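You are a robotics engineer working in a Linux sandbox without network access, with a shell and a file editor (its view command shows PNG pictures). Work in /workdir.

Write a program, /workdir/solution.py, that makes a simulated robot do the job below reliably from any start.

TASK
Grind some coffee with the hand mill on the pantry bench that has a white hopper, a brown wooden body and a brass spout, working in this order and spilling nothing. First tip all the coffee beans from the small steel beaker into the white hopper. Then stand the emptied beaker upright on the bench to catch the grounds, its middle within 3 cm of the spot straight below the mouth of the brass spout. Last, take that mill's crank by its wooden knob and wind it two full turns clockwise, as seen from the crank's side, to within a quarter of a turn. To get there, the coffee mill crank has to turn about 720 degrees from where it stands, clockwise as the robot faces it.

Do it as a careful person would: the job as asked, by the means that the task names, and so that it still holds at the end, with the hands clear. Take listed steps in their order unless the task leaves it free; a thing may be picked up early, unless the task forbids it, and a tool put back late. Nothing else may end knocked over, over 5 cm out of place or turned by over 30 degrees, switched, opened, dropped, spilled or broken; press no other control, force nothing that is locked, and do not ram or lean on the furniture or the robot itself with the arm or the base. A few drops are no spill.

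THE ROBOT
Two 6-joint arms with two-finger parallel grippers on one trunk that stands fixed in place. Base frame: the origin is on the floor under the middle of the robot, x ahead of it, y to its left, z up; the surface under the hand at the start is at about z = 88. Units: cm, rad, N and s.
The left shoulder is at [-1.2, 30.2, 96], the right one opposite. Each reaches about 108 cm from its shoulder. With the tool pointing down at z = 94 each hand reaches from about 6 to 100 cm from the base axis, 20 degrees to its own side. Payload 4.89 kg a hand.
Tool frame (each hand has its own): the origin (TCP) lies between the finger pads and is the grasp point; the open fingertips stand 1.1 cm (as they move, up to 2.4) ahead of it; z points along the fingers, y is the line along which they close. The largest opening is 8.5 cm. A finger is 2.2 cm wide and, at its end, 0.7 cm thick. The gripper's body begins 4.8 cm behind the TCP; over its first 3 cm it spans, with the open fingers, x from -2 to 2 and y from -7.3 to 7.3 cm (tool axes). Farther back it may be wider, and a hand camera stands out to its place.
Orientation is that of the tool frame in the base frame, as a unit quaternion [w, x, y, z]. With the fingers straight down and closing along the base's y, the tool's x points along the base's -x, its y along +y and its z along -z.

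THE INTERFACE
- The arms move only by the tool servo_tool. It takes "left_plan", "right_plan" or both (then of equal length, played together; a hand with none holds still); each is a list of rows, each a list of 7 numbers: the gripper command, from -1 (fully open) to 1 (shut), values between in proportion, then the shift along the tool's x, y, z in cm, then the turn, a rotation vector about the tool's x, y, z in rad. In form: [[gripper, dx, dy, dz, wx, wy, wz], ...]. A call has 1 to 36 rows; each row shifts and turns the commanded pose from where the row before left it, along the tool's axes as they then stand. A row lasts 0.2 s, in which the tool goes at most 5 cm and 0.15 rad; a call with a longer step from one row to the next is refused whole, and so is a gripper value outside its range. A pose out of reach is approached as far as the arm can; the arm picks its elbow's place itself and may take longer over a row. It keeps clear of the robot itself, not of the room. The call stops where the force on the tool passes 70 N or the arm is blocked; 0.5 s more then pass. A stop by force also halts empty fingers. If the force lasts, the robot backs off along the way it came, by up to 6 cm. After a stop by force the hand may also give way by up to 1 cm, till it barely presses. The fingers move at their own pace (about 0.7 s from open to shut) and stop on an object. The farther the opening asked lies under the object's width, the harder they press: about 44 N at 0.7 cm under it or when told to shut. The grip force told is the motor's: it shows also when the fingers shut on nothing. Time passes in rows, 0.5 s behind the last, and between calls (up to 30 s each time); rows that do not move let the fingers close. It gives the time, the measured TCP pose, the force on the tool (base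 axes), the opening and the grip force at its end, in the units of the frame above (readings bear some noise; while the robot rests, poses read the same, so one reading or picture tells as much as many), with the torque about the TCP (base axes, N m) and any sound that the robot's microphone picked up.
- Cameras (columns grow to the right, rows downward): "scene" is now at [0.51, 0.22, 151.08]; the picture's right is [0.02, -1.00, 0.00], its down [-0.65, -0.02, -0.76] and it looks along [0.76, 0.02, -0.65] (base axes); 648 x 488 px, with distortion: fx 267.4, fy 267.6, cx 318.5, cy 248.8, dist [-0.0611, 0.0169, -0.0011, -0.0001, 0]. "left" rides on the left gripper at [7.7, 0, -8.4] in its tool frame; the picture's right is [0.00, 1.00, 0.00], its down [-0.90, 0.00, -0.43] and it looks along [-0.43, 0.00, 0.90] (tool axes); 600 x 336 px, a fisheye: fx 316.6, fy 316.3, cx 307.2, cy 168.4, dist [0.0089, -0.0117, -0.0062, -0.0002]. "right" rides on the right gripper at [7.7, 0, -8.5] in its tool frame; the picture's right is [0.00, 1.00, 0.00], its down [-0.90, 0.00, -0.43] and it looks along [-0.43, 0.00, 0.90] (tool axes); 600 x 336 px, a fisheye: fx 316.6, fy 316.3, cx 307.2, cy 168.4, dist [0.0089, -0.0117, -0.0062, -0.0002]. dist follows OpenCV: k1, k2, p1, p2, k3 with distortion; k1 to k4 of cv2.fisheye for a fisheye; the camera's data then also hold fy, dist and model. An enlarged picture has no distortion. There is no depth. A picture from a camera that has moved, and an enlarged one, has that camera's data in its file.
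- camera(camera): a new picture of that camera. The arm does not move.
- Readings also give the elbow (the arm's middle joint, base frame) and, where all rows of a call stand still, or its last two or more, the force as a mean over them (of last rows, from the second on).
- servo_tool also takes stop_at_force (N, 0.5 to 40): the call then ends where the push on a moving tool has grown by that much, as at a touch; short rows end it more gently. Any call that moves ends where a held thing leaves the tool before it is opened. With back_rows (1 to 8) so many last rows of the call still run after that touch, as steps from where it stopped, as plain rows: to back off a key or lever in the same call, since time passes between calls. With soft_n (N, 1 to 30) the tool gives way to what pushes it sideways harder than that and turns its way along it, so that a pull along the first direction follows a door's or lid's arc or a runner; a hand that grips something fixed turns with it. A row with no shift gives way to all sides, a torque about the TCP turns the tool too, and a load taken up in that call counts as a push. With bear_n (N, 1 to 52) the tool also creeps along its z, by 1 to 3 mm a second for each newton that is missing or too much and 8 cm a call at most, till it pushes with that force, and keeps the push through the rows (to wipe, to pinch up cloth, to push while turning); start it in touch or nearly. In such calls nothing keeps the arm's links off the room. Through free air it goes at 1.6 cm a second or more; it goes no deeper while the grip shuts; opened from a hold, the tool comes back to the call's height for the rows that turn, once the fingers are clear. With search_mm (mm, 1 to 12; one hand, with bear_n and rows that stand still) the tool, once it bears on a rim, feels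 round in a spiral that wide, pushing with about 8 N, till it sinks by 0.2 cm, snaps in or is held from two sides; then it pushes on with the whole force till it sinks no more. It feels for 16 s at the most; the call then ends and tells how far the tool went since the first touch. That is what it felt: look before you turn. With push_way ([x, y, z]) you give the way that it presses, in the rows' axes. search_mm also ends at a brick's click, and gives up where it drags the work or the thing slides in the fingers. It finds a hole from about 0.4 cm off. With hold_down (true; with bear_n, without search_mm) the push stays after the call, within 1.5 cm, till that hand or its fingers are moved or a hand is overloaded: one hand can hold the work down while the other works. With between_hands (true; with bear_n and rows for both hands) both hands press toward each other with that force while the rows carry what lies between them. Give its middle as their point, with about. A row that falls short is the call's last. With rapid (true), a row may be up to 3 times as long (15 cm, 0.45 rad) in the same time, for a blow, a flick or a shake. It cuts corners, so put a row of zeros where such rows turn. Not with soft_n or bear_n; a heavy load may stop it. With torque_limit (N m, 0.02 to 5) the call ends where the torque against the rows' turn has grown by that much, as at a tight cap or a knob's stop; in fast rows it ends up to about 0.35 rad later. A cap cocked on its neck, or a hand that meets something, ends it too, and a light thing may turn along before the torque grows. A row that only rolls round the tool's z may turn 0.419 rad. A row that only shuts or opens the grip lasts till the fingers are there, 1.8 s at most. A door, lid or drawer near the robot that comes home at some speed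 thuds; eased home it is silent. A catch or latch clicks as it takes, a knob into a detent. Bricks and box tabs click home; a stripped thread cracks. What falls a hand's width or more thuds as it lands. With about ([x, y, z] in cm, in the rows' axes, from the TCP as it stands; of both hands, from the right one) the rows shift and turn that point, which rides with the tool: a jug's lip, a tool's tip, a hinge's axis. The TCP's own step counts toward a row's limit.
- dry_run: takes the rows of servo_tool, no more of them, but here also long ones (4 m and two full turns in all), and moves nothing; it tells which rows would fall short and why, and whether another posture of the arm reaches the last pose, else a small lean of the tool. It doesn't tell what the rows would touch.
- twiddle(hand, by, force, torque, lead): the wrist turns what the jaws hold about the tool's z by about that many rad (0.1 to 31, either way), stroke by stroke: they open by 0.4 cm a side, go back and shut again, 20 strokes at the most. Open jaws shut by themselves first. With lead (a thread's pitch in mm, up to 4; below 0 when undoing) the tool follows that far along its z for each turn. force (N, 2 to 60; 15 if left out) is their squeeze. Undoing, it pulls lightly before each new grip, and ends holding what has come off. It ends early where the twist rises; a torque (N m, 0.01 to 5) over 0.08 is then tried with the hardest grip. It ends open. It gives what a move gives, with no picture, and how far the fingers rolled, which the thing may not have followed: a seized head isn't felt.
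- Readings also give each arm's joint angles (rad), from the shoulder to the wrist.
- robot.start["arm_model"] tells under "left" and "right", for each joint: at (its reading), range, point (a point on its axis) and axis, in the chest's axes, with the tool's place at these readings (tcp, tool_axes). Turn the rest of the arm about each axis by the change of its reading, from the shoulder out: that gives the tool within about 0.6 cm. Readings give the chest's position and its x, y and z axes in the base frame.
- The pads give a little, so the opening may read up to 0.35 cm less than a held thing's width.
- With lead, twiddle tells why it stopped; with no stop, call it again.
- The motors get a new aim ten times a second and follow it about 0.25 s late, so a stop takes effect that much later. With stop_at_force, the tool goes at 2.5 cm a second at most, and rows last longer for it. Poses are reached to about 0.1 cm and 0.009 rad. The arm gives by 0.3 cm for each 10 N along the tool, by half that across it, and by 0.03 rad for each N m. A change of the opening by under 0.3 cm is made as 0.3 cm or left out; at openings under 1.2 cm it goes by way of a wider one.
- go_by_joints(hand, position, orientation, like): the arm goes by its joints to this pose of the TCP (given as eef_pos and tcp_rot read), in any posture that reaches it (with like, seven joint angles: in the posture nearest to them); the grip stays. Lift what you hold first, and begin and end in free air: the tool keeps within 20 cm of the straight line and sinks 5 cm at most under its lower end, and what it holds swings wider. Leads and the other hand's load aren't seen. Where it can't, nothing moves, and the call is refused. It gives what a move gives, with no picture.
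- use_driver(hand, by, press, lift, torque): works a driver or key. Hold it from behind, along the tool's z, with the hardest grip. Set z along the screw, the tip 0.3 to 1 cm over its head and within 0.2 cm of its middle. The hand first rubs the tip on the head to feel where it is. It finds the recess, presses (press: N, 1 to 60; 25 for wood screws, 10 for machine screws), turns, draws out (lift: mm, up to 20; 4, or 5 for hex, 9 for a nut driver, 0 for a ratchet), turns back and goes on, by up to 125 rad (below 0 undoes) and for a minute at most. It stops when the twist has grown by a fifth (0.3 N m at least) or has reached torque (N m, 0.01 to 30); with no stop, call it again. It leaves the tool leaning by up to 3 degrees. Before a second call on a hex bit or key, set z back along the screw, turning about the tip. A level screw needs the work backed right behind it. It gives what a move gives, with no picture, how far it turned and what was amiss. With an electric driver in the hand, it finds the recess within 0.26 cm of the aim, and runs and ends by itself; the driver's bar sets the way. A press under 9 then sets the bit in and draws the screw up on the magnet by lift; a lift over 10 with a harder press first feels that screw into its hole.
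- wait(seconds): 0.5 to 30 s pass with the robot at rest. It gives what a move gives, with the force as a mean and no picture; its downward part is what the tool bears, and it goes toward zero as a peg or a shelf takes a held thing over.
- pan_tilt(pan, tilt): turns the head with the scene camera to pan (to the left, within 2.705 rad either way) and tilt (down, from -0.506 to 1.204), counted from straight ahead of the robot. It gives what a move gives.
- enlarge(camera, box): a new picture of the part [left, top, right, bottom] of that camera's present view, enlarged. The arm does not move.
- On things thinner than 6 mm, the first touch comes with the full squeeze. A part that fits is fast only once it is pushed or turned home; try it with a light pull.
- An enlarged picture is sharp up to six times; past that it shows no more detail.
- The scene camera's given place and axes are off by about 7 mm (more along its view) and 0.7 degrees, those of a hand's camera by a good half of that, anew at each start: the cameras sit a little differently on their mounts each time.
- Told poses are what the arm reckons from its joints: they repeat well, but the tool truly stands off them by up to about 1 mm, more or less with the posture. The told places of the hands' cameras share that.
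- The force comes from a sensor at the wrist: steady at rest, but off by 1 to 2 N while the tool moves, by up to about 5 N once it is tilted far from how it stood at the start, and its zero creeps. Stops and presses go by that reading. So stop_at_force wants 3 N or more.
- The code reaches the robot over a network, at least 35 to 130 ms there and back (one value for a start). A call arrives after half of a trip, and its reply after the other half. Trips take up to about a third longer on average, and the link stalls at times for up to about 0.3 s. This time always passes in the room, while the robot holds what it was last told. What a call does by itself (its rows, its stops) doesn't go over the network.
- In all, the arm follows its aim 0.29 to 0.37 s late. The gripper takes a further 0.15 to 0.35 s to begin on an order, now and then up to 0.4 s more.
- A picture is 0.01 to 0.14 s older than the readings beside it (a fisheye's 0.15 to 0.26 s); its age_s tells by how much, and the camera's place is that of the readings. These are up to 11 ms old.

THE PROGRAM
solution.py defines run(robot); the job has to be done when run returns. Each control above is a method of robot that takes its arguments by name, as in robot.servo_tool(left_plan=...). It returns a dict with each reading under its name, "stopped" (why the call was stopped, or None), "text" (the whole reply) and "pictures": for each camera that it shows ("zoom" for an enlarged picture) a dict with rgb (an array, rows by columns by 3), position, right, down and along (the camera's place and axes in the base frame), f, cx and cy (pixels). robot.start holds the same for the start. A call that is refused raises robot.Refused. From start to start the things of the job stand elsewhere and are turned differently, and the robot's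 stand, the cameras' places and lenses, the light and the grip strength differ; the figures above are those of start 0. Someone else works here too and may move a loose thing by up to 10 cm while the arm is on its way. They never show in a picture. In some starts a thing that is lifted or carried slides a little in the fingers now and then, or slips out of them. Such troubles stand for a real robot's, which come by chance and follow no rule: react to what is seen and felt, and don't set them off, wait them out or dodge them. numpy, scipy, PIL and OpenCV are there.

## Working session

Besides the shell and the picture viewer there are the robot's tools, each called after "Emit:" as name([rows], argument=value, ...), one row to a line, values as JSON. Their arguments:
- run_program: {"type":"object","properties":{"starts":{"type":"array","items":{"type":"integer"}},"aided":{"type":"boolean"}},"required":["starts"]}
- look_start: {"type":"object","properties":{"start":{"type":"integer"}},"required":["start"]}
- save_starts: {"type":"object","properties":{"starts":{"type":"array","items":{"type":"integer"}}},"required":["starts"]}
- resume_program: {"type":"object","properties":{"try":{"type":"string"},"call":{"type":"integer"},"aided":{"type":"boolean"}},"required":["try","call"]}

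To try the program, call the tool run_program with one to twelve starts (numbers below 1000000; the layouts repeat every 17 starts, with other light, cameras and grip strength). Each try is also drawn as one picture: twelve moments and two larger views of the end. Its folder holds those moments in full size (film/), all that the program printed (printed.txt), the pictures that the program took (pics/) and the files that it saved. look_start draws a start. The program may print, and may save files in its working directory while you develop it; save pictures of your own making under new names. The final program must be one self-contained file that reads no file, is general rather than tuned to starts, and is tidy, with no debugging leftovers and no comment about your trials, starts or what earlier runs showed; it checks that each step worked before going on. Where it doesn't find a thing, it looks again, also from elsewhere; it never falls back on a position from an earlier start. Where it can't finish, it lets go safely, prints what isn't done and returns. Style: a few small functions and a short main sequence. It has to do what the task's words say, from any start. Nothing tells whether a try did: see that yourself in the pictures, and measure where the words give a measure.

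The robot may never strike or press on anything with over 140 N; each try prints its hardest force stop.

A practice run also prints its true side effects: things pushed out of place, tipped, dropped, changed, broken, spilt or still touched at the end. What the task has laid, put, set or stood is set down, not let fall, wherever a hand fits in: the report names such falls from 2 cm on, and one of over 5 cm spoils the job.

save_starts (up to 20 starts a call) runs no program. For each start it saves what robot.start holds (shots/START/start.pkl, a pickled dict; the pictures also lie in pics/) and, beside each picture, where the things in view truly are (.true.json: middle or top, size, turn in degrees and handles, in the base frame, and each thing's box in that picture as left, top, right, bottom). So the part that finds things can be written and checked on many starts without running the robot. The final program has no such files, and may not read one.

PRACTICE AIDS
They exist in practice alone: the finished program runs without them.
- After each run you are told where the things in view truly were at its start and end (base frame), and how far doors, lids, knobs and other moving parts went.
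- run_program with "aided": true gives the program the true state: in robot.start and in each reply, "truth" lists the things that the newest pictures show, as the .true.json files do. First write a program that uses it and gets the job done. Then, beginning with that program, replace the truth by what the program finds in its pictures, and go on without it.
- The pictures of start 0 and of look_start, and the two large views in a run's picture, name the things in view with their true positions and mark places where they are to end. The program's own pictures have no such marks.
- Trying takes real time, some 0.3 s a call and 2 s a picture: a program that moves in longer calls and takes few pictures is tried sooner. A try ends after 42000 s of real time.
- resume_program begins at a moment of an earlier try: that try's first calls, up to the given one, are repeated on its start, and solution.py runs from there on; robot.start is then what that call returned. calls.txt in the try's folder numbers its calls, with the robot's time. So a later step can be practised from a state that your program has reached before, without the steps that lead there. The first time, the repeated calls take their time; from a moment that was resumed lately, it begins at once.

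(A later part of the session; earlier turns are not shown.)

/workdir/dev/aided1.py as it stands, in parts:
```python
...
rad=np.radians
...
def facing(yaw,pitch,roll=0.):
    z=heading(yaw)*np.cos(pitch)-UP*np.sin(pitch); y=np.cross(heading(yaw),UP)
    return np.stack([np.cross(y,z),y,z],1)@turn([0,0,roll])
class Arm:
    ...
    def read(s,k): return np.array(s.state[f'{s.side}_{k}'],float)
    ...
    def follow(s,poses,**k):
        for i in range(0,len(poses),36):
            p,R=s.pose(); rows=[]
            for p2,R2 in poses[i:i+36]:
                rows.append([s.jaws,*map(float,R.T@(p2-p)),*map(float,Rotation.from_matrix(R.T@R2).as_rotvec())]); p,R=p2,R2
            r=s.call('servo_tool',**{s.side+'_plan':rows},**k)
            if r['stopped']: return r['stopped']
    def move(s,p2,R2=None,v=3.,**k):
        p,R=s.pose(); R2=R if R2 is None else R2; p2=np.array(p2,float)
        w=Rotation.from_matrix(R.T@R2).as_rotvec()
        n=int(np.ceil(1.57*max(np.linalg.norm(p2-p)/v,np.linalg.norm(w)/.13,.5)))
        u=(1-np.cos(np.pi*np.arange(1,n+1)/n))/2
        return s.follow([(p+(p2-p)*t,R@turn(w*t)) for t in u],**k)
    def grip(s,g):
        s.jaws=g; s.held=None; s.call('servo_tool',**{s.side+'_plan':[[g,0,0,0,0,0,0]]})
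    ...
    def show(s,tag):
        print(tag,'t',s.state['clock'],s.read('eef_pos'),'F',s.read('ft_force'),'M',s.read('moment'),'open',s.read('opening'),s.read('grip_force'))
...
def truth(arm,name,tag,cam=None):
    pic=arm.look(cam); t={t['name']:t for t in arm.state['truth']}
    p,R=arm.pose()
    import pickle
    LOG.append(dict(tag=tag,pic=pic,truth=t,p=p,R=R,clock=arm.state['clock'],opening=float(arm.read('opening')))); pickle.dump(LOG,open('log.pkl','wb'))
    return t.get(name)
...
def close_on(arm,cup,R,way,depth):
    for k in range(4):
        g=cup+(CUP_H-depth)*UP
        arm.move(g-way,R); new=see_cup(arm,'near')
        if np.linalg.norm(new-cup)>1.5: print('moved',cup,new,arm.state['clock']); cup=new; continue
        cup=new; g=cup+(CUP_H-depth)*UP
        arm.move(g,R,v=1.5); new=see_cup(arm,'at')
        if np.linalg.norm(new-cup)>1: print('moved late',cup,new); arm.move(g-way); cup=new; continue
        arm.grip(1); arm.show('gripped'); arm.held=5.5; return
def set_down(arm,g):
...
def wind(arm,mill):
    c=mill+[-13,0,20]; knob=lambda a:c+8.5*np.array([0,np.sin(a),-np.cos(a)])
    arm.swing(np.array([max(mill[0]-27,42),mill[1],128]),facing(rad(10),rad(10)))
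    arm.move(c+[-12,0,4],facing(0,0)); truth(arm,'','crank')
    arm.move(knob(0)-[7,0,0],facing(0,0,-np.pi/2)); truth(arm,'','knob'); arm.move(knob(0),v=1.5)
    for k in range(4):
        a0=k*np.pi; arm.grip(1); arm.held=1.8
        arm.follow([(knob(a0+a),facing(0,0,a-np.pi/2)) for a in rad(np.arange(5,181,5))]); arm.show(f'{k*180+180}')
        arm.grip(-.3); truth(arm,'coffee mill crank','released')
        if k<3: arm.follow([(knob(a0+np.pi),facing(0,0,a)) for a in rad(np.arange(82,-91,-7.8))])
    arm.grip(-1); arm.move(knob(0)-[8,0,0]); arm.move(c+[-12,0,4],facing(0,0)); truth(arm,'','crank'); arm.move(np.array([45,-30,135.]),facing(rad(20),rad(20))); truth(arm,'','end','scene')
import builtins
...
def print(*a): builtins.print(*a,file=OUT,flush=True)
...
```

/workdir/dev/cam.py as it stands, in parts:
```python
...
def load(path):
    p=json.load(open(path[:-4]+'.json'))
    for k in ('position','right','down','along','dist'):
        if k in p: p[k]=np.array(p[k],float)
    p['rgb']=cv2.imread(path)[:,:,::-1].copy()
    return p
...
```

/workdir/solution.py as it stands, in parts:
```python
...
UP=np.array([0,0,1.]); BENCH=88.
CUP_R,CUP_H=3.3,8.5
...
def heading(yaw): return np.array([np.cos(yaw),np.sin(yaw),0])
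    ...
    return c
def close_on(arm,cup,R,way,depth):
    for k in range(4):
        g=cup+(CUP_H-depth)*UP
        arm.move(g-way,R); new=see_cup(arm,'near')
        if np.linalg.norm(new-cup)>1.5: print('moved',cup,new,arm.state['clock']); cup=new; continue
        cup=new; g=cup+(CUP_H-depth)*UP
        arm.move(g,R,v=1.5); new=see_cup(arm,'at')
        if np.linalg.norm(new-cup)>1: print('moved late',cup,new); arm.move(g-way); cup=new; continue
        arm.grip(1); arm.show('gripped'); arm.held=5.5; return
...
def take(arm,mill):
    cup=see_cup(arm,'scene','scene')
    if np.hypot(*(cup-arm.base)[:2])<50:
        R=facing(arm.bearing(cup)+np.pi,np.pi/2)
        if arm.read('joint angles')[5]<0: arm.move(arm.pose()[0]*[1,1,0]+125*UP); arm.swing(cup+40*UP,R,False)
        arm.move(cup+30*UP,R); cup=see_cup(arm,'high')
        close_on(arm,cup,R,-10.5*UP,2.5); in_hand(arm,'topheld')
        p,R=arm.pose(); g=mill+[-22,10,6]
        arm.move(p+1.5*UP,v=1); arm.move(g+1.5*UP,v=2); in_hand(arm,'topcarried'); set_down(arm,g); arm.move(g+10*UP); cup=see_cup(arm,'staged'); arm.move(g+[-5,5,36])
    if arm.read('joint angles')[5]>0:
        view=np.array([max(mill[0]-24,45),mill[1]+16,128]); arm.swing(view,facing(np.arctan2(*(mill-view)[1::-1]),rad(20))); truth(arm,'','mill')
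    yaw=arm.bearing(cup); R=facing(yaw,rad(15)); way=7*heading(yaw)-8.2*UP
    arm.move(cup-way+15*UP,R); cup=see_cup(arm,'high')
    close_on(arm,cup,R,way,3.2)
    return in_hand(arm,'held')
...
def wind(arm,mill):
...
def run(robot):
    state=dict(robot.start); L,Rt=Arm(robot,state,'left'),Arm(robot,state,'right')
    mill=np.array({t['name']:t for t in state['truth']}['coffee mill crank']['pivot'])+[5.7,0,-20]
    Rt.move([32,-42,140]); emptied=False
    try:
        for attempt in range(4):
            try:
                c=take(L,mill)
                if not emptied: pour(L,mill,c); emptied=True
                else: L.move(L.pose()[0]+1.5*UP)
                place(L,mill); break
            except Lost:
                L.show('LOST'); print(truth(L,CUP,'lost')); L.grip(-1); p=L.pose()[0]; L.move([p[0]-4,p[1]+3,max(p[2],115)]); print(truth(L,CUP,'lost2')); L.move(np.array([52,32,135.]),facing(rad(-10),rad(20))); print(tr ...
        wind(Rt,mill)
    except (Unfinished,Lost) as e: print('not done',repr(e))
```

```bash
cd /workdir; for s in 7 11 1 4 12; do echo == $s; grep -A9 placed runs/010_start$s/out.txt | cut -c1-190; done; python3 - <<'E'
import pickle
for s in (2,6,13,7,11,1):
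    L=pickle.load(open(f'runs/010_start{s}/log.pkl','rb'))
    print(s)
    for e in L:
        if e['tag'] in('released','knob'):
            print('  ',e['tag'],e['p'],e['opening'],e['truth'].get('coffee mill crank'))
E
```

```text
== 7
placed [ 0.  -0.1  0. ]
180 t 106.2 [ 57.01  -9.92 116.51] F [-2.   0.9  6.6] M [0.01 0.57 0.14] open 2.52 19.8
360 t 122.3 [ 57.02 -10.27  99.52] F [-3.2 -6.1  3.6] M [0.09 0.61 0.21] open 2.52 19.7
540 t 138.9 [ 57.05  -9.84 116.45] F [-1.6  3.6 -5.6] M [-0.04  0.55  0.07] open 2.48 20.2
STOP 155.0 [ 57.08 -11.9   99.9 ] stopped in row 34 (right hand): the held thing left the tool; the commanded pose is now the measured one
not done Lost()
== 11
placed [0. 0. 0.]
180 t 106.8 [ 62.06  -4.99 116.4 ] F [  0.9   0.9 -12.3] M [ 0.06  0.06 -0.04] open 2.53 30.7
360 t 123.6 [61.91 -5.29 99.42] F [-3.5 -7.1 -6.2] M [0.18 0.17 0.  ] open 2.53 29.8
540 t 140.2 [ 62.05  -4.91 116.33] F [ -0.8  -0.9 -38.4] M [-0.37  0.05  0.  ] open 2.49 29.7
STOP 156.7 [ 62.22  -7.27 100.63] stopped in row 33 (right hand): the held thing left the tool; the commanded pose is now the measured one
not done Lost()
== 1
placed [0. 0. 0.]
180 t 135.2 [ 62.01  -4.95 116.52] F [1.7 2.6 0.7] M [ 0.05  0.02 -0.15] open 2.52 21.0
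360 t 152.2 [62.01 -5.25 99.51] F [ 4.4 -4.6  3.8] M [ 0.06  0.11 -0.01] open 2.52 20.8
540 t 169.6 [ 62.01  -4.81 116.45] F [ 0.7  6.9 -5.8] M [ 0.05 -0.05 -0.27] open 2.49 20.2
720 t 187.6 [62.04 -5.21 99.69] F [ 3.3 -2.4  2.8] M [-0.05 -0.16 -0.1 ] open 2.41 20.5
== 4
placed [0. 0. 0.]
180 t 104.9 [ 61.97   0.07 116.55] F [-0.3  1.9 -0.2] M [0.1  0.17 0.01] open 2.51 25.7
360 t 122.0 [61.98 -0.25 99.56] F [-1.2 -5.3  5.2] M [ 0.12 -0.09  0.23] open 2.51 25.8
540 t 139.6 [ 62.01   0.28 116.51] F [-1.3  6.4 -1. ] M [ 0.19 -0.16  0.  ] open 2.48 25.5
720 t 156.5 [62.03 -0.16 99.67] F [ 2.4 -2.2  5.7] M [-0.15 -0.43  0.08] open 2.48 25.5
== 12
placed [0. 0. 0.]
180 t 109.0 [ 57.02  -4.95 116.44] F [  7.9   2.3 -15.7] M [-0.05  0.08 -0.33] open 2.52 26.4
360 t 127.0 [56.95 -5.27 99.45] F [ 0.6 -6.2  0. ] M [ 0.13  0.04 -0.14] open 2.52 26.6
540 t 144.2 [ 57.07  -4.84 116.4 ] F [  6.2   3.8 -23.1] M [-0.17 -0.27 -0.32] open 2.48 27.1
720 t 161.9 [56.95 -5.28 99.56] F [-1.6 -6.8 -8.5] M [ 0.14 -0.21 -0.1 ] open 2.48 26.6
2
   knob [59.97 -4.97 99.52] 8.53 {'name': 'coffee mill crank', 'centre': [69.3, -5.0, 102.2], 'handles': [[67.5, -5.0, 99.5]], 'moves': 'turns', 'axis': [1.0, 0.0, 0.0], 'pivot': [74.3, -5.0, 108.0], 'now': 0.0, 'shut_open': [0.0, 360.0]}
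   released [ 66.98  -4.77 116.68] 5.51 {'name': 'coffee mill crank', 'centre': [69.3, -4.7, 113.8], 'handles': [[67.5, -4.6, 116.5]], 'moves': 'turns', 'axis': [1.0, 0.0, 0.0], 'pivot': [74.3, -5.0, 108.0], 'now': 177.2, 'shut_open': [0.0, 360.0]}
   released [67.07 -5.2  99.66] 5.51 {'name': 'coffee mill crank', 'centre': [69.3, -5.4, 102.2], 'handles': [[67.5, -5.6, 99.5]], 'moves': 'turns', 'axis': [1.0, 0.0, 0.0], 'pivot': [74.3, -5.0, 108.0], 'now': 355.9, 'shut_open': [0.0, 360.0]}
   released [ 66.8   -4.51 116.54] 5.51 {'name': 'coffee mill crank', 'centre': [69.3, -3.9, 113.8], 'handles': [[67.5, -3.4, 116.4]], 'moves': 'turns', 'axis': [1.0, 0.0, 0.0], 'pivot': [74.3, -5.0, 108.0], 'now': 529.7, 'shut_open': [0.0, 360.0]}
6
   knob [5.507e+01 2.000e-02 9.947e+01] 8.52 {'name': 'coffee mill crank', 'centre': [64.3, 0.0, 102.2], 'handles': [[62.5, 0.0, 99.5]], 'moves': 'turns', 'axis': [1.0, 0.0, 0.0], 'pivot': [69.3, 0.0, 108.0], 'now': 0.0, 'shut_open': [0.0, 360.0]}
   released [ 61.97   0.28 116.51] 5.53 {'name': 'coffee mill crank', 'centre': [64.3, 0.1, 113.8], 'handles': [[62.5, 0.1, 116.5]], 'moves': 'turns', 'axis': [1.0, 0.0, 0.0], 'pivot': [69.3, 0.0, 108.0], 'now': 179.2, 'shut_open': [0.0, 360.0]}
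   released [62.11 -0.35 99.53] 5.47 {'name': 'coffee mill crank', 'centre': [64.3, -0.4, 102.2], 'handles': [[62.5, -0.6, 99.5]], 'moves': 'turns', 'axis': [1.0, 0.0, 0.0], 'pivot': [69.3, 0.0, 108.0], 'now': 355.7, 'shut_open': [0.0, 360.0]}
   released [ 61.98   0.3  116.45] 5.53 {'name': 'coffee mill crank', 'centre': [64.3, 0.8, 113.8], 'handles': [[62.5, 1.2, 116.4]], 'moves': 'turns', 'axis': [1.0, 0.0, 0.0], 'pivot': [69.3, 0.0, 108.0], 'now': 532.3, 'shut_open': [0.0, 360.0]}
13
   knob [49.99 -9.94 99.48] 8.51 {'name': 'coffee mill crank', 'centre': [59.3, -10.0, 102.2], 'handles': [[57.5, -10.0, 99.5]], 'moves': 'turns', 'axis': [1.0, 0.0, 0.0], 'pivot': [64.3, -10.0, 108.0], 'now': 0.0, 'shut_open': [0.0, 360.0]}
   released [ 56.94  -9.89 116.59] 5.51 {'name': 'coffee mill crank', 'centre': [59.3, -10.0, 113.8], 'handles': [[57.5, -10.0, 116.5]], 'moves': 'turns', 'axis': [1.0, 0.0, 0.0], 'pivot': [64.3, -10.0, 108.0], 'now': 180.0, 'shut_open': [0.0, 360.0]}
   released [ 57.07 -10.24  99.59] 5.51 {'name': 'coffee mill crank', 'centre': [59.3, -10.4, 102.2], 'handles': [[57.5, -10.6, 99.5]], 'moves': 'turns', 'axis': [1.0, 0.0, 0.0], 'pivot': [64.3, -10.0, 108.0], 'now': 356.0, 'shut_open': [0.0, 360.0]}
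   released [ 56.85  -9.65 116.51] 5.51 {'name': 'coffee mill crank', 'centre': [59.3, -9.2, 113.8], 'handles': [[57.5, -8.9, 116.4]], 'moves': 'turns', 'axis': [1.0, 0.0, 0.0], 'pivot': [64.3, -10.0, 108.0], 'now': 532.6, 'shut_open': [0.0, 360.0]}
7
   knob [50.03 -9.98 99.5 ] 8.52 {'name': 'coffee mill crank', 'centre': [59.3, -10.0, 102.2], 'handles': [[57.5, -10.0, 99.5]], 'moves': 'turns', 'axis': [1.0, 0.0, 0.0], 'pivot': [64.3, -10.0, 108.0], 'now': 0.0, 'shut_open': [0.0, 360.0]}
   released [ 57.02  -9.91 116.4 ] 5.56 {'name': 'coffee mill crank', 'centre': [59.3, -10.0, 113.8], 'handles': [[57.5, -9.9, 116.5]], 'moves': 'turns', 'axis': [1.0, 0.0, 0.0], 'pivot': [64.3, -10.0, 108.0], 'now': 179.8, 'shut_open': [0.0, 360.0]}
   released [ 57.02 -10.27  99.52] 5.53 {'name': 'coffee mill crank', 'centre': [59.3, -10.3, 102.2], 'handles': [[57.5, -10.5, 99.5]], 'moves': 'turns', 'axis': [1.0, 0.0, 0.0], 'pivot': [64.3, -10.0, 108.0], 'now': 356.5, 'shut_open': [0.0, 360.0]}
   released [ 57.05  -9.95 116.45] 5.53 {'name': 'coffee mill crank', 'centre': [59.3, -9.2, 113.8], 'handles': [[57.5, -8.9, 116.4]], 'moves': 'turns', 'axis': [1.0, 0.0, 0.0], 'pivot': [64.3, -10.0, 108.0], 'now': 532.4, 'shut_open': [0.0, 360.0]}
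11
   knob [55.03 -4.98 99.56] 8.51 {'name': 'coffee mill crank', 'centre': [64.3, -5.0, 102.2], 'handles': [[62.5, -5.0, 99.5]], 'moves': 'turns', 'axis': [1.0, 0.0, 0.0], 'pivot': [69.3, -5.0, 108.0], 'now': 0.0, 'shut_open': [0.0, 360.0]}
   released [ 62.06  -4.99 116.41] 5.53 {'name': 'coffee mill crank', 'centre': [64.3, -5.0, 113.8], 'handles': [[62.5, -5.0, 116.5]], 'moves': 'turns', 'axis': [1.0, 0.0, 0.0], 'pivot': [69.3, -5.0, 108.0], 'now': 179.9, 'shut_open': [0.0, 360.0]}
   released [61.91 -5.29 99.42] 5.53 {'name': 'coffee mill crank', 'centre': [64.3, -5.4, 102.2], 'handles': [[62.5, -5.5, 99.5]], 'moves': 'turns', 'axis': [1.0, 0.0, 0.0], 'pivot': [69.3, -5.0, 108.0], 'now': 356.1, 'shut_open': [0.0, 360.0]}
   released [ 61.99  -4.92 116.42] 5.53 {'name': 'coffee mill crank', 'centre': [64.3, -4.2, 113.8], 'handles': [[62.5, -3.8, 116.4]], 'moves': 'turns', 'axis': [1.0, 0.0, 0.0], 'pivot': [69.3, -5.0, 108.0], 'now': 532.2, 'shut_open': [0.0, 360.0]}
1
   knob [54.91 -5.   99.45] 8.51 {'name': 'coffee mill crank', 'centre': [64.3, -5.0, 102.2], 'handles': [[62.5, -5.0, 99.5]], 'moves': 'turns', 'axis': [1.0, 0.0, 0.0], 'pivot': [69.3, -5.0, 108.0], 'now': 0.0, 'shut_open': [0.0, 360.0]}
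   released [ 62.02  -4.96 116.52] 5.57 {'name': 'coffee mill crank', 'centre': [64.3, -5.0, 113.8], 'handles': [[62.5, -5.0, 116.5]], 'moves': 'turns', 'axis': [1.0, 0.0, 0.0], 'pivot': [69.3, -5.0, 108.0], 'now': 180.2, 'shut_open': [0.0, 360.0]}
   released [62.01 -5.25 99.5 ] 5.57 {'name': 'coffee mill crank', 'centre': [64.3, -5.3, 102.2], 'handles': [[62.5, -5.4, 99.5]], 'moves': 'turns', 'axis': [1.0, 0.0, 0.0], 'pivot': [69.3, -5.0, 108.0], 'now': 357.0, 'shut_open': [0.0, 360.0]}
   released [ 62.    -4.82 116.46] 5.52 {'name': 'coffee mill crank', 'centre': [64.3, -4.3, 113.8], 'handles': [[62.5, -4.0, 116.4]], 'moves': 'turns', 'axis': [1.0, 0.0, 0.0], 'pivot': [69.3, -5.0, 108.0], 'now': 533.1, 'shut_open': [0.0, 360.0]}
   released [62.04 -5.21 99.69] 5.57 {'name': 'coffee mill crank', 'centre': [64.3, -6.1, 102.3], 'handles': [[62.5, -6.7, 99.7]], 'moves': 'turns', 'axis': [1.0, 0.0, 0.0], 'pivot': [69.3, -5.0, 108.0], 'now': 708.5, 'shut_open': [0.0, 360.0]}
```

```bash
cd /workdir; python3 - <<'E'
s=open('dev/aided1.py').read()
s=s.replace("arm.grip(1); arm.show('gripped'); arm.held=5.5; return","arm.grip(1-2*(6.3 if depth>3 else 6.45)/8.5); arm.show('gripped'); arm.held=5.5; return")
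a=s.index("    arm.move(knob(0)-[7,0,0]"); b=s.index("    arm.grip(-1); arm.move(knob(0)-[8,0,0])")
s=s[:a]+'''    arm.move(knob(0)-[7,0,0],facing(0,0)); truth(arm,'','knob'); arm.move(knob(0),v=1.5)
    ends=[0,90,270,450,630,720]
    for k in range(5):
        arm.grip(1); arm.held=1.8
        arm.follow([(knob(rad(a)),facing(0,0,rad(a-180*k))) for a in np.arange(ends[k]+5,ends[k+1]+1,5)]); arm.show(f'{ends[k+1]}')
        arm.grip(-.3); print(truth(arm,'coffee mill crank','released')['now'])
        if k<4: arm.follow([(knob(rad(ends[k+1])),facing(0,0,a)) for a in rad(np.linspace(90,-90,25)[1:])])
'''+s[b:]
open('dev/aided2.py','w').write(s)
E
cp dev/aided2.py solution.py
```

```text
(no output)
```

Emit:
run_program(starts=[0,3,8,9], aided=true)

```text
start 0: the program ran to its end; ended at 198 s after 97 calls; force stops 0; side effects: none; picture: runs/011_start0/film.png
truly, at the start (base frame, cm): beaker of coffee beans middle [30.6, 12.5, 92.3], turned -118.0 degrees; coffee mill middle [65.0, -10.8, 104.0], turned -90.0 degrees; coffee mill spout top [65.0, -2.3, 88.0], turned -90.0 degrees; coffee mill crank middle [54.3, -15.0, 102.2], turned to 0.0 degrees (shut 0.0, open 360.0)
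truly, at the end (base frame, cm): beaker of coffee beans middle [65.6, -2.7, 92.3], turned -111.0 degrees; coffee mill middle [65.0, -10.8, 104.0], turned -90.0 degrees; coffee mill spout top [65.0, -2.3, 88.0], turned -90.0 degrees; coffee mill crank middle [54.3, -15.0, 102.2], turned to 719.6 degrees (shut 0.0, open 360.0); burger press lever middle [71.0, 30.2, 123.0], turned to 0.0 degrees (shut 0.0, open 100.0); lid middle [35.0, -45.0, 100.4], turned -90.0 degrees; burger press ram middle [68.0, 35.0, 104.5], slid to 0.0 (shut 0.0, open 8.5); scale pan middle [68.0, -60.0, 113.2], slid to 0.0 (shut -0.1, open 2.1)
truly, parts that move: coffee mill crank turns from 0 (shut) to 360 (open) degrees: 0 at the start, -0.2 to 719.6 on the way, 719.6 at the end; burger press lever turns from 0 (shut) to 100 (open) degrees: 0 at the start, 0 to 0 on the way, 0 at the end; burger press ram slides from 0 (shut) to 85 (open) mm: 0 at the start, 0 to 0 on the way, 0 at the end; scale needle turns from -20 (shut) to 320 (open) degrees: 0 at the start, 0 to 0 on the way, 0 at the end; scale pan slides from -1 (shut) to 21 (open) mm: 0 at the start, 0 to 0 on the way, 0 at the end

start 3: the program ran to its end; ended at 179 s after 80 calls; force stops 0; side effects: none; picture: runs/011_start3/film.png
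truly, at the start (base frame, cm): beaker of coffee beans middle [56.2, 7.1, 92.3], turned -138.0 degrees; coffee mill middle [80.0, -5.8, 104.0], turned -90.0 degrees; coffee mill spout top [80.0, 2.7, 88.0], turned -90.0 degrees; coffee mill crank middle [69.3, -10.0, 102.2], turned to 0.0 degrees (shut 0.0, open 360.0)
truly, at the end (base frame, cm): beaker of coffee beans middle [80.0, 2.6, 92.3], turned -131.0 degrees; coffee mill middle [80.0, -5.8, 104.0], turned -90.0 degrees; coffee mill spout top [80.0, 2.7, 88.0], turned -90.0 degrees; coffee mill crank middle [69.3, -10.1, 102.2], turned to 719.1 degrees (shut 0.0, open 360.0); lid middle [50.0, -40.0, 100.4], turned -90.0 degrees; burger press lever middle [86.0, 35.1, 123.0], turned to 0.0 degrees (shut 0.0, open 100.0); lid middle [50.0, -55.0, 100.4], turned -90.0 degrees; screw jar of lentils middle [50.0, -40.0, 94.4], turned -90.0 degrees
truly, parts that move: coffee mill crank turns from 0 (shut) to 360 (open) degrees: 0 at the start, 0 to 719.1 on the way, 719.1 at the end; burger press lever turns from 0 (shut) to 100 (open) degrees: 0 at the start, 0 to 0 on the way, 0 at the end; burger press ram slides from 0 (shut) to 85 (open) mm: 0 at the start, 0 to 0 on the way, 0 at the end; scale needle turns from -20 (shut) to 320 (open) degrees: 0 at the start, 0 to 0 on the way, 0 at the end; scale pan slides from -1 (shut) to 21 (open) mm: 0 at the start, 0 to 0 on the way, 0 at the end

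start 8: the program ran to its end; ended at 33 s after 24 calls; force stops 0; side effects: bean cup tipped; spilled 10 ml or g; bean cup was dropped, not set down; something was spilt; picture: runs/011_start8/film.png
truly, at the start (base frame, cm): beaker of coffee beans middle [60.1, 20.3, 92.3], turned 22.0 degrees; coffee mill middle [80.0, -0.8, 104.0], turned -90.0 degrees; coffee mill spout top [80.0, 7.7, 88.0], turned -90.0 degrees; coffee mill crank middle [69.3, -5.0, 102.2], turned to 0.0 degrees (shut 0.0, open 360.0)
truly, at the end (base frame, cm): beaker of coffee beans middle [70.5, 9.8, 91.2], turned 25.0 degrees; coffee mill middle [80.0, -0.8, 104.0], turned -90.0 degrees; coffee mill spout top [80.0, 7.7, 88.0], turned -90.0 degrees; coffee mill crank middle [69.3, -5.0, 102.2], turned to 0.0 degrees (shut 0.0, open 360.0); burger press lever middle [86.0, 40.1, 123.0], turned to 0.0 degrees (shut 0.0, open 100.0); lid middle [50.0, -35.0, 100.4], turned -90.0 degrees; lid middle [50.0, -50.0, 100.4], turned -90.0 degrees
truly, parts that move: coffee mill crank turns from 0 (shut) to 360 (open) degrees: 0 at the start, 0 to 0 on the way, 0 at the end; burger press lever turns from 0 (shut) to 100 (open) degrees: 0 at the start, 0 to 0 on the way, 0 at the end; burger press ram slides from 0 (shut) to 85 (open) mm: 0 at the start, 0 to 0 on the way, 0 at the end

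start 9: the program ran to its end; ended at 200 s after 100 calls; force stops 0; side effects: spilled 6 ml or g; something was spilt; picture: runs/011_start9/film.png
truly, at the start (base frame, cm): beaker of coffee beans middle [43.0, -2.2, 92.3], turned 35.0 degrees; coffee mill middle [70.0, 4.2, 104.0], turned -90.0 degrees; coffee mill spout top [70.0, 12.7, 88.0], turned -90.0 degrees; coffee mill crank middle [59.3, 0.0, 102.2], turned to 0.0 degrees (shut 0.0, open 360.0)
truly, at the end (base frame, cm): beaker of coffee beans middle [69.9, 12.7, 92.3], turned 48.0 degrees; coffee mill middle [70.0, 4.2, 104.0], turned -90.0 degrees; coffee mill spout top [70.0, 12.7, 88.0], turned -90.0 degrees; coffee mill crank middle [59.3, -0.1, 102.2], turned to 718.4 degrees (shut 0.0, open 360.0); burger press lever middle [76.0, 45.2, 123.0], turned to 0.0 degrees (shut 0.0, open 100.0); lid middle [40.0, -30.0, 100.4], turned -90.0 degrees; lid middle [40.0, -45.0, 100.4], turned -90.0 degrees; scale pan middle [73.0, -45.0, 113.2], slid to 0.0 (shut -0.1, open 2.1); screw jar of lentils middle [40.0, -30.0, 94.4], turned -90.0 degrees; screw jar of chickpeas middle [40.0, -45.0, 94.4], turned -90.0 degrees; scale needle middle [66.4, -45.0, 98.5], turned to 0.0 degrees (shut -20.0, open 320.0)
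truly, parts that move: coffee mill crank turns from 0 (shut) to 360 (open) degrees: 0 at the start, -0.3 to 718.4 on the way, 718.4 at the end; burger press lever turns from 0 (shut) to 100 (open) degrees: 0 at the start, 0 to 0 on the way, 0 at the end; burger press ram slides from 0 (shut) to 85 (open) mm: 0 at the start, 0 to 0 on the way, 0 at the end; scale needle turns from -20 (shut) to 320 (open) degrees: 0 at the start, 0 to 0 on the way, 0 at the end; scale pan slides from -1 (shut) to 21 (open) mm: 0 at the start, 0 to 0 on the way, 0 at the end
```

```bash
cd /workdir; for s in 0 3 8 9; do echo == $s; cut -c1-170 runs/011_start$s/out.txt; done
```

```text
== 0
gripped t 13.3 [30.56 12.5  94.  ] F [ 0.  -0.3  0.9] M [0.01 0.   0.01] open 6.62 17.2
topheld t 13.3 in hand [-0.02  0.04  1.7 ] 0 6.62
topcarried t 18.7 in hand [-0.04 -0.03  1.79] 0 6.59
STOP 21.9 [43.04 -5.04 94.04] stopped in row 9 (left hand): the force on the tool changed by as much as was asked; the commanded pose now li
down t 21.9 [43.04 -5.04 94.04] F [-0.1  0.3  0.8] M [-0.07 -0.07  0.  ] open 6.59 41.4
gripped t 41.9 [43.07 -5.06 93.28] F [-2.5 -0.9  0.6] M [ 0.   -0.05  0.31] open 6.47 17.0
held t 41.9 in hand [-0.95 -0.06  0.23] 0 6.47
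lifted t 43.3 in hand [-0.95 -0.    0.2 ] 0 6.47
front t 45.4 in hand [-0.95 -0.01  0.25] 0 6.47
up t 49.7 in hand [-1.02 -0.06  0.29] 0 6.47
pitch 20.0
roll30 t 53.6 in hand [-0.96  0.    0.23] 29 6.47
roll75 t 57.3 in hand [-2.27  0.2   1.08] 67 6.55
roll100 t 61.2 in hand [-2.27  0.13  1.06] 89 6.55
roll120 t 67.2 in hand [-2.29  0.13  1.09] 106 6.55
rolled t 71.1 in hand [-2.3   0.18  1.09] 124 6.55
emptied t 80.3 in hand [-1.95 -0.04  1.02] 7 6.51
low t 85.5 in hand [-1.94 -0.04  1.04] 7 6.51
spot t 88.7 in hand [-1.98 -0.03  1.04] 7 6.51
STOP 91.6 [64.62 -2.04 94.7 ] stopped in row 7 (left hand): the force on the tool changed by as much as was asked; the commanded pose now li
down t 91.6 [64.62 -2.04 94.7 ] F [-2.4 -1.1  0.3] M [-0.03 -0.05  0.25] open 6.47 19.6
placed [ 0.6 -0.4  0. ]
90 t 122.5 [ 51.95  -6.41 107.9 ] F [ 2.5  0.6 -4.7] M [ 0.23 -0.66  0.2 ] open 2.52 44.1
88.5
270 t 139.8 [ 52.   -23.52 108.26] F [-1.2 -1.3  7. ] M [ 0.28 -0.02  0.13] open 2.52 43.1
269.3
450 t 157.4 [ 52.04  -6.38 107.61] F [ 6.2  1.2 -1.1] M [ 0.11 -0.28 -0.11] open 2.52 43.7
446.7
630 t 173.7 [ 51.96 -23.57 108.37] F [-1.7 -1.4  3.8] M [0.11 0.03 0.43] open 2.52 43.7
628.5
720 t 186.6 [ 52.15 -15.07  99.61] F [ 7.9 -4.6  8.3] M [-0.03 -0.1   0.48] open 2.52 43.8
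719.6
== 3
gripped t 17.0 [56.2   7.09 93.31] F [-3.4  1.2  0.8] M [-0.05  0.02  0.1 ] open 6.4 2.1
held t 17.0 in hand [-0.98 -0.01  0.25] 0 6.4
lifted t 18.4 in hand [-1.01 -0.03  0.29] 0 6.4
front t 20.9 in hand [-1.   -0.01  0.2 ] 0 6.4
up t 25.3 in hand [-1.03 -0.02  0.25] 1 6.4
pitch 0.0
roll30 t 29.9 in hand [-1.01 -0.05  0.27] 33 6.4
roll75 t 33.7 in hand [-1.02 -0.02  0.29] 76 6.4
roll100 t 37.7 in hand [-1.05  0.02  0.26] 99 6.4
roll120 t 43.7 in hand [-1.08 -0.05  0.21] 119 6.4
rolled t 47.8 in hand [-1.05 -0.05  0.2 ] 142 6.4
emptied t 57.7 in hand [-0.99  0.    0.24] 1 6.4
low t 62.8 in hand [-1.03 -0.01  0.2 ] 1 6.4
spot t 66.2 in hand [-1.08  0.01  0.22] 1 6.4
down t 70.5 [80.1   2.61 91.83] F [-4.2  1.7  1.1] M [-0.03  0.09  0.05] open 6.32 0.1
placed [ 0.  -0.1  0. ]
90 t 102.6 [ 66.94  -1.5  107.8 ] F [-4.  -3.5 -1.9] M [ 0.22 -0.46  0.18] open 2.54 43.4
88.8
270 t 119.5 [ 67.09 -18.54 108.18] F [ 2.2 -4.2  4.3] M [0.17 0.1  0.29] open 2.54 43.6
268.8
450 t 136.4 [ 66.91  -1.5  107.57] F [-2.6 -0.8  0.3] M [0.26 0.45 0.01] open 2.54 43.2
447.3
630 t 153.0 [ 66.99 -18.63 108.95] F [-2.7 -4.9  4. ] M [0.08 0.21 0.27] open 2.5 43.5
622.3
720 t 167.0 [ 66.99 -10.13  99.45] F [-4.6 -6.2  2.8] M [0.13 0.32 0.56] open 2.54 43.6
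719.1
== 8
gripped t 17.6 [60.07 20.27 93.3 ] F [ 1.2 -0.6  2.5] M [0.18 0.31 0.01] open 6.51 21.3
held t 17.6 in hand [-0.96 -0.04  0.27] 0 6.51
lifted t 19.0 in hand [-0.98 -0.01  0.27] 0 6.51
front t 22.3 in hand [-0.96 -0.06  0.27] 0 6.51
STOP 26.4 [ 63.09   5.83 127.79] stopped in row 18 (left hand): the held thing left the tool; the commanded pose is now the measured one
LOST t 26.4 [ 63.09   5.83 127.79] F [ 2.7 -1.   1. ] M [ 0.13  0.22 -0.11] open 6.31 0.1
{'name': 'beaker of coffee beans', 'centre': [70.5, 9.8, 91.2], 'size': [6.8, 6.6, 8.5], 'yaw': 25.0, 'tilt': 87, 'foot_top_z': [87.6, 94.8]}
{'name': 'beaker of coffee beans', 'centre': [70.5, 9.8, 91.2], 'size': [6.8, 6.6, 8.5], 'yaw': 25.0, 'tilt': 87, 'foot_top_z': [87.6, 94.8]}
{'name': 'beaker of coffee beans', 'centre': [70.5, 9.8, 91.2], 'size': [6.8, 6.6, 8.5], 'yaw': 25.0, 'tilt': 87, 'foot_top_z': [87.6, 94.8]}
{'name': 'beaker of coffee beans', 'centre': [70.5, 9.8, 91.2], 'size': [6.8, 6.6, 8.5], 'yaw': 25.0, 'tilt': 87, 'foot_top_z': [87.6, 94.8]}
not done Unfinished('lying')
== 9
gripped t 17.8 [43.04 -2.18 93.41] F [-0.4 -1.2  0.5] M [0.06 0.07 0.14] open 6.51 17.1
held t 17.8 in hand [-1.06  0.1   0.35] 0 6.51
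lifted t 19.1 in hand [-1.09  0.05  0.38] 0 6.51
front t 23.3 in hand [-1.04  0.11  0.34] 1 6.49
STOP 26.1 [ 53.31  10.87 115.95] stopped in row 11 (left hand): the held thing left the tool; the commanded pose is now the measured one
LOST t 26.1 [ 53.31  10.87 115.95] F [-0.6 -0.9 -0.1] M [ 0.   -0.01  0.14] open 6.31 0.0
{'name': 'beaker of coffee beans', 'centre': [56.8, 13.5, 92.3], 'size': [6.8, 6.6, 8.5], 'yaw': 43.0, 'tilt': 0, 'foot_top_z': [88.0, 96.5]}
{'name': 'beaker of coffee beans', 'centre': [56.8, 13.5, 92.3], 'size': [6.8, 6.6, 8.5], 'yaw': 43.0, 'tilt': 0, 'foot_top_z': [88.0, 96.5]}
{'name': 'beaker of coffee beans', 'centre': [56.8, 13.5, 92.3], 'size': [6.8, 6.6, 8.5], 'yaw': 43.0, 'tilt': 0, 'foot_top_z': [88.0, 96.5]}
gripped t 43.0 [56.8  13.51 93.33] F [-0.6 -1.   0.7] M [0.03 0.1  0.15] open 6.49 19.9
held t 43.0 in hand [-0.99  0.01  0.27] 0 6.49
lifted t 44.3 in hand [-1.03  0.01  0.25] 0 6.49
front t 46.0 in hand [-1.11  0.03  0.3 ] 0 6.49
up t 50.4 in hand [-1.02  0.09  0.28] 0 6.49
pitch 25.0
roll30 t 54.3 in hand [-0.93  0.05  0.24] 30 6.49
roll75 t 58.1 in hand [-0.96  0.05  0.25] 71 6.49
roll100 t 62.1 in hand [-0.94 -0.13  0.31] 92 6.49
roll120 t 68.1 in hand [-1.01 -0.06  0.22] 109 6.49
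rolled t 72.1 in hand [-1.03 -0.11  0.32] 127 6.49
emptied t 81.5 in hand [-1.1   0.05  0.26] 0 6.49
low t 86.5 in hand [-1.02  0.05  0.29] 0 6.49
spot t 90.1 in hand [-1.01  0.07  0.26] 0 6.49
STOP 93.3 [69.98 12.77 93.36] stopped in row 9 (left hand): the force on the tool changed by as much as was asked; the commanded pose now li
down t 93.3 [69.98 12.77 93.36] F [-0.3 -0.6  1.2] M [0.01 0.04 0.11] open 6.49 20.0
placed [-0.1  0.   0. ]
90 t 123.5 [ 57.03   8.58 108.  ] F [-0.1  1.5 -3.9] M [ 0.23 -0.36  0.11] open 2.53 34.5
90.1
270 t 139.7 [ 56.96  -8.54 108.44] F [-3.5 -3.2  4.9] M [ 0.1  -0.27  0.19] open 2.53 34.4
266.6
450 t 157.0 [ 57.01   8.64 107.64] F [ 0.7  5.  -2.1] M [ 0.28  0.02 -0.01] open 2.53 34.9
448.1
630 t 173.8 [ 56.98  -8.51 108.93] F [-3.2 -0.2  4. ] M [0.08 0.3  0.21] open 2.49 34.3
621.1
720 t 187.8 [57.05 -0.23 99.39] F [ 0.9 -7.3  2.6] M [0.23 0.04 0.4 ] open 2.53 35.3
718.4
```

```bash
cd /workdir; python3 - <<'E'
s=open('dev/aided2.py').read()
s=s.replace("arm.grip(1-2*(6.3 if depth>3 else 6.45)/8.5)","arm.grip(1)")
s=s.replace("def close_on(arm,cup,R,way,depth):","def close_on(arm,cup,R,way,depth,past=0):")
s=s.replace("g=cup+(CUP_H-depth)*UP","g=cup+(CUP_H-depth)*UP+past")
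s=s.replace("close_on(arm,cup,R,way,3.2)","close_on(arm,cup,R,way,2.8,.85*heading(yaw))")
s=s.replace("rad(15)","rad(10)")
s=s.replace("        wind(Rt,mill)\n","")
open('dev/aided3.py','w').write(s)
E
cp dev/aided3.py solution.py
```

```text
(no output)
```

Emit:
run_program(starts=[0,3,8,9], aided=true)

```text
start 0: the program ran to its end; ended at 95 s after 56 calls; force stops 0; side effects: bean cup tipped; picture: runs/012_start0/film.png
truly, at the start (base frame, cm): beaker of coffee beans middle [30.6, 12.5, 92.3], turned -118.0 degrees; coffee mill middle [65.0, -10.8, 104.0], turned -90.0 degrees; coffee mill spout top [65.0, -2.3, 88.0], turned -90.0 degrees; coffee mill crank middle [54.3, -15.0, 102.2], turned to 0.0 degrees (shut 0.0, open 360.0)
truly, at the end (base frame, cm): beaker of coffee beans middle [57.9, -3.8, 91.2], turned -115.0 degrees; coffee mill middle [65.0, -10.8, 104.0], turned -90.0 degrees; coffee mill spout top [65.0, -2.3, 88.0], turned -90.0 degrees; coffee mill crank middle [54.3, -15.0, 102.2], turned to 0.0 degrees (shut 0.0, open 360.0); burger press lever middle [71.0, 30.2, 123.0], turned to 0.0 degrees (shut 0.0, open 100.0); burger press ram middle [68.0, 35.0, 104.5], slid to 0.0 (shut 0.0, open 8.5); lid middle [35.0, -45.0, 100.4], turned -90.0 degrees; lid middle [35.0, -60.0, 100.4], turned -90.0 degrees
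truly, parts that move: coffee mill crank turns from 0 (shut) to 360 (open) degrees: 0 at the start, 0 to 0 on the way, 0 at the end; burger press lever turns from 0 (shut) to 100 (open) degrees: 0 at the start, 0 to 0 on the way, 0 at the end; burger press ram slides from 0 (shut) to 85 (open) mm: 0 at the start, 0 to 0 on the way, 0 at the end

start 3: the program ran to its end; ended at 102 s after 61 calls; force stops 0; side effects: none; picture: runs/012_start3/film.png
truly, at the start (base frame, cm): beaker of coffee beans middle [56.2, 7.1, 92.3], turned -138.0 degrees; coffee mill middle [80.0, -5.8, 104.0], turned -90.0 degrees; coffee mill spout top [80.0, 2.7, 88.0], turned -90.0 degrees; coffee mill crank middle [69.3, -10.0, 102.2], turned to 0.0 degrees (shut 0.0, open 360.0)
truly, at the end (base frame, cm): beaker of coffee beans middle [80.0, 2.7, 92.3], turned -129.0 degrees; coffee mill middle [80.0, -5.8, 104.0], turned -90.0 degrees; coffee mill spout top [80.0, 2.7, 88.0], turned -90.0 degrees; coffee mill crank middle [69.3, -10.0, 102.2], turned to 0.0 degrees (shut 0.0, open 360.0); burger press lever middle [86.0, 35.1, 123.0], turned to 0.0 degrees (shut 0.0, open 100.0); lid middle [50.0, -40.0, 100.4], turned -90.0 degrees
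truly, parts that move: coffee mill crank turns from 0 (shut) to 360 (open) degrees: 0 at the start, 0 to 0 on the way, 0 at the end; burger press lever turns from 0 (shut) to 100 (open) degrees: 0 at the start, 0 to 0 on the way, 0 at the end; burger press ram slides from 0 (shut) to 85 (open) mm: 0 at the start, 0 to 0 on the way, 0 at the end

start 8: the program ran to its end; ended at 72 s after 39 calls; force stops 0; side effects: bean cup tipped; picture: runs/012_start8/film.png
truly, at the start (base frame, cm): beaker of coffee beans middle [60.1, 20.3, 92.3], turned 22.0 degrees; coffee mill middle [80.0, -0.8, 104.0], turned -90.0 degrees; coffee mill spout top [80.0, 7.7, 88.0], turned -90.0 degrees; coffee mill crank middle [69.3, -5.0, 102.2], turned to 0.0 degrees (shut 0.0, open 360.0)
truly, at the end (base frame, cm): beaker of coffee beans middle [64.3, -3.6, 91.2], turned 8.0 degrees; coffee mill middle [80.0, -0.8, 104.0], turned -90.0 degrees; coffee mill spout top [80.0, 7.7, 88.0], turned -90.0 degrees; coffee mill crank middle [69.3, -5.0, 102.2], turned to 0.0 degrees (shut 0.0, open 360.0); burger press lever middle [86.0, 40.1, 123.0], turned to 0.0 degrees (shut 0.0, open 100.0); lid middle [50.0, -35.0, 100.4], turned -90.0 degrees; lid middle [50.0, -50.0, 100.4], turned -90.0 degrees
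truly, parts that move: coffee mill crank turns from 0 (shut) to 360 (open) degrees: 0 at the start, 0 to 0 on the way, 0 at the end; burger press lever turns from 0 (shut) to 100 (open) degrees: 0 at the start, 0 to 0 on the way, 0 at the end; burger press ram slides from 0 (shut) to 85 (open) mm: 0 at the start, 0 to 0 on the way, 0 at the end

start 9: the program ran to its end; ended at 82 s after 44 calls; force stops 0; side effects: none; picture: runs/012_start9/film.png
truly, at the start (base frame, cm): beaker of coffee beans middle [43.0, -2.2, 92.3], turned 35.0 degrees; coffee mill middle [70.0, 4.2, 104.0], turned -90.0 degrees; coffee mill spout top [70.0, 12.7, 88.0], turned -90.0 degrees; coffee mill crank middle [59.3, 0.0, 102.2], turned to 0.0 degrees (shut 0.0, open 360.0)
truly, at the end (base frame, cm): beaker of coffee beans middle [70.2, 12.5, 92.3], turned 52.0 degrees; coffee mill middle [70.0, 4.2, 104.0], turned -90.0 degrees; coffee mill spout top [70.0, 12.7, 88.0], turned -90.0 degrees; coffee mill crank middle [59.3, 0.0, 102.2], turned to 0.0 degrees (shut 0.0, open 360.0); burger press lever middle [76.0, 45.2, 123.0], turned to 0.0 degrees (shut 0.0, open 100.0); lid middle [40.0, -45.0, 100.4], turned -90.0 degrees; lid middle [40.0, -30.0, 100.4], turned -90.0 degrees; lid middle [40.0, -60.0, 100.4], turned -90.0 degrees
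truly, parts that move: coffee mill crank turns from 0 (shut) to 360 (open) degrees: 0 at the start, 0 to 0 on the way, 0 at the end; burger press lever turns from 0 (shut) to 100 (open) degrees: 0 at the start, 0 to 0 on the way, 0 at the end; burger press ram slides from 0 (shut) to 85 (open) mm: 0 at the start, 0 to 0 on the way, 0 at the end
```

```bash
cd /workdir; for s in 0 3 8 9; do echo == $s; cut -c1-150 runs/012_start$s/out.txt | grep -v "^roll[71]"; done
```

```text
== 0
gripped t 14.1 [30.6  12.49 93.95] F [0.  0.4 0.9] M [-0.05  0.01  0.01] open 6.7 42.7
topheld t 14.1 in hand [0.01 0.   1.65] 0 6.7
topcarried t 19.5 in hand [0.01 0.02 1.7 ] 0 6.7
STOP 22.7 [42.99 -5.02 93.94] stopped in row 9 (left hand): the force on the tool changed by as much as was asked; the commanded pose now li
down t 22.7 [42.99 -5.02 93.94] F [-0.2 -0.2  0.7] M [-0.04 -0.07  0.01] open 6.7 43.2
gripped t 43.3 [43.55 -5.67 93.66] F [-3.3 -1.1  0.8] M [0.   0.04 0.37] open 6.55 43.5
held t 43.3 in hand [-1.49  0.02 -0.62] 0 6.55
lifted t 44.7 in hand [-1.52 -0.05 -0.66] 0 6.55
front t 46.8 in hand [-1.52 -0.01 -0.58] 0 6.55
up t 51.1 in hand [-1.55  0.06 -0.84] 2 6.51
pitch 20.0
roll30 t 55.2 in hand [-1.53 -0.   -0.84] 29 6.44
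rolled t 72.9 in hand [-1.58  0.09 -0.84] 132 6.44
emptied t 82.3 in hand [-1.57  0.02 -0.87] 2 6.44
STOP 86.2 [ 50.54  -0.99 102.63] stopped in row 15 (left hand): the held thing left the tool; the commanded pose is now the measured one
LOST t 86.2 [ 50.54  -0.99 102.63] F [-2.3 -1.1 -0.1] M [-0.06 -0.05  0.26] open 0.85 1.4
{'name': 'beaker of coffee beans', 'centre': [57.9, -3.8, 91.2], 'size': [6.8, 6.6, 8.5], 'yaw': -115.0, 'tilt': 87, 'foot_top_z': [87.6, 94.8]}
{'name': 'beaker of coffee beans', 'centre': [57.9, -3.8, 91.2], 'size': [6.8, 6.6, 8.5], 'yaw': -115.0, 'tilt': 87, 'foot_top_z': [87.6, 94.8]}
{'name': 'beaker of coffee beans', 'centre': [57.9, -3.8, 91.2], 'size': [6.8, 6.6, 8.5], 'yaw': -115.0, 'tilt': 87, 'foot_top_z': [87.6, 94.8]}
{'name': 'beaker of coffee beans', 'centre': [57.9, -3.8, 91.2], 'size': [6.8, 6.6, 8.5], 'yaw': -115.0, 'tilt': 87, 'foot_top_z': [87.6, 94.8]}
not done Unfinished('lying')
== 3
gripped t 17.5 [56.8   6.69 93.69] F [-3.2  2.5  0.3] M [-0.05  0.04 -0.05] open 6.44 43.5
held t 17.5 in hand [-1.49  0.01 -0.48] 0 6.44
lifted t 18.9 in hand [-1.58  0.   -0.43] 0 6.44
front t 21.1 in hand [-1.57 -0.02 -0.51] 0 6.44
up t 25.5 in hand [-1.5   0.05 -0.44] 0 6.44
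pitch 0.0
roll30 t 30.2 in hand [-1.54 -0.02 -0.55] 31 6.44
rolled t 48.0 in hand [-1.59 -0.05 -0.48] 143 6.44
emptied t 57.9 in hand [-1.52  0.   -0.57] 0 6.44
STOP 59.7 [ 63.68   1.62 124.12] stopped in row 5 (left hand): the held thing left the tool; the commanded pose is now the measured one
LOST t 59.7 [ 63.68   1.62 124.12] F [-3.2  1.8  0.1] M [-0.07  0.01  0.02] open 1.52 0.3
{'name': 'beaker of coffee beans', 'centre': [65.4, 0.0, 92.3], 'size': [6.8, 6.6, 8.5], 'yaw': -136.0, 'tilt': 0, 'foot_top_z': [88.0, 96.5]}
{'name': 'beaker of coffee beans', 'centre': [65.4, 0.0, 92.3], 'size': [6.8, 6.6, 8.5], 'yaw': -136.0, 'tilt': 0, 'foot_top_z': [88.0, 96.5]}
{'name': 'beaker of coffee beans', 'centre': [65.4, 0.0, 92.3], 'size': [6.8, 6.6, 8.5], 'yaw': -136.0, 'tilt': 0, 'foot_top_z': [88.0, 96.5]}
gripped t 79.5 [66.14 -0.45 93.73] F [-3.6  2.1  0.8] M [0.   0.11 0.02] open 6.47 43.9
held t 79.5 in hand [-1.56  0.06 -0.6 ] 0 6.47
low t 81.7 in hand [-1.57  0.02 -0.55] 0 6.47
spot t 84.9 in hand [-1.63  0.08 -0.56] 0 6.47
STOP 88.1 [80.77  2.34 93.72] stopped in row 8 (left hand): the force on the tool changed by as much as was asked; the commanded pose now li
down t 88.1 [80.77  2.34 93.72] F [-3.4  1.7  1.3] M [ 0.    0.06 -0.01] open 6.47 43.6
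placed [0. 0. 0.]
== 8
gripped t 18.0 [60.88 20.   93.69] F [ 1.2 -0.9  2.1] M [0.19 0.28 0.  ] open 6.56 43.6
held t 18.0 in hand [-1.51  0.01 -0.58] 0 6.56
lifted t 19.4 in hand [-1.56 -0.06 -0.52] 0 6.56
front t 22.6 in hand [-1.51 -0.03 -0.61] 0 6.56
up t 27.1 in hand [-1.5   0.03 -0.61] 0 6.56
pitch 10.0
roll30 t 31.5 in hand [-1.56 -0.03 -0.54] 30 6.56
rolled t 49.5 in hand [-1.59 -0.02 -0.53] 139 6.56
emptied t 59.3 in hand [-1.51 -0.04 -0.62] 1 6.51
STOP 63.0 [ 63.17   5.66 104.63] stopped in row 14 (left hand): the held thing left the tool; the commanded pose is now the measured one
LOST t 63.0 [ 63.17   5.66 104.63] F [ 2.4 -0.6  1.8] M [ 0.17  0.26 -0.11] open 1.52 0.0
{'name': 'beaker of coffee beans', 'centre': [64.3, -3.6, 91.2], 'size': [6.8, 6.6, 8.5], 'yaw': 8.0, 'tilt': 87, 'foot_top_z': [87.2, 95.2]}
{'name': 'beaker of coffee beans', 'centre': [64.3, -3.6, 91.2], 'size': [6.8, 6.6, 8.5], 'yaw': 8.0, 'tilt': 87, 'foot_top_z': [87.2, 95.2]}
{'name': 'beaker of coffee beans', 'centre': [64.3, -3.6, 91.2], 'size': [6.8, 6.6, 8.5], 'yaw': 8.0, 'tilt': 87, 'foot_top_z': [87.2, 95.2]}
{'name': 'beaker of coffee beans', 'centre': [64.3, -3.6, 91.2], 'size': [6.8, 6.6, 8.5], 'yaw': 8.0, 'tilt': 87, 'foot_top_z': [87.2, 95.2]}
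not done Unfinished('lying')
== 9
gripped t 18.0 [43.51 -2.89 93.7 ] F [-0.5 -1.1  0.6] M [0.08 0.09 0.17] open 6.56 34.4
held t 18.0 in hand [-1.52  0.09 -0.6 ] 0 6.56
lifted t 19.4 in hand [-1.5   0.07 -0.55] 0 6.56
front t 22.9 in hand [-1.51  0.07 -0.57] 0 6.56
up t 27.3 in hand [-1.59  0.08 -0.72] 0 6.51
pitch 25.0
roll30 t 31.3 in hand [-1.39  0.14 -0.68] 30 6.45
rolled t 49.0 in hand [-1.25 -0.14 -0.76] 128 6.4
emptied t 58.2 in hand [-1.25  0.04 -0.69] 3 6.4
low t 63.2 in hand [-1.31  0.07 -0.74] 3 6.4
spot t 66.8 in hand [-1.31  0.13 -0.67] 3 6.4
STOP 70.0 [70.95 12.32 93.52] stopped in row 9 (left hand): the force on the tool changed by as much as was asked; the commanded pose now li
down t 70.0 [70.95 12.32 93.52] F [-0.9 -1.4  1. ] M [0.06 0.13 0.2 ] open 6.4 30.0
placed [ 0.2 -0.2  0. ]
```

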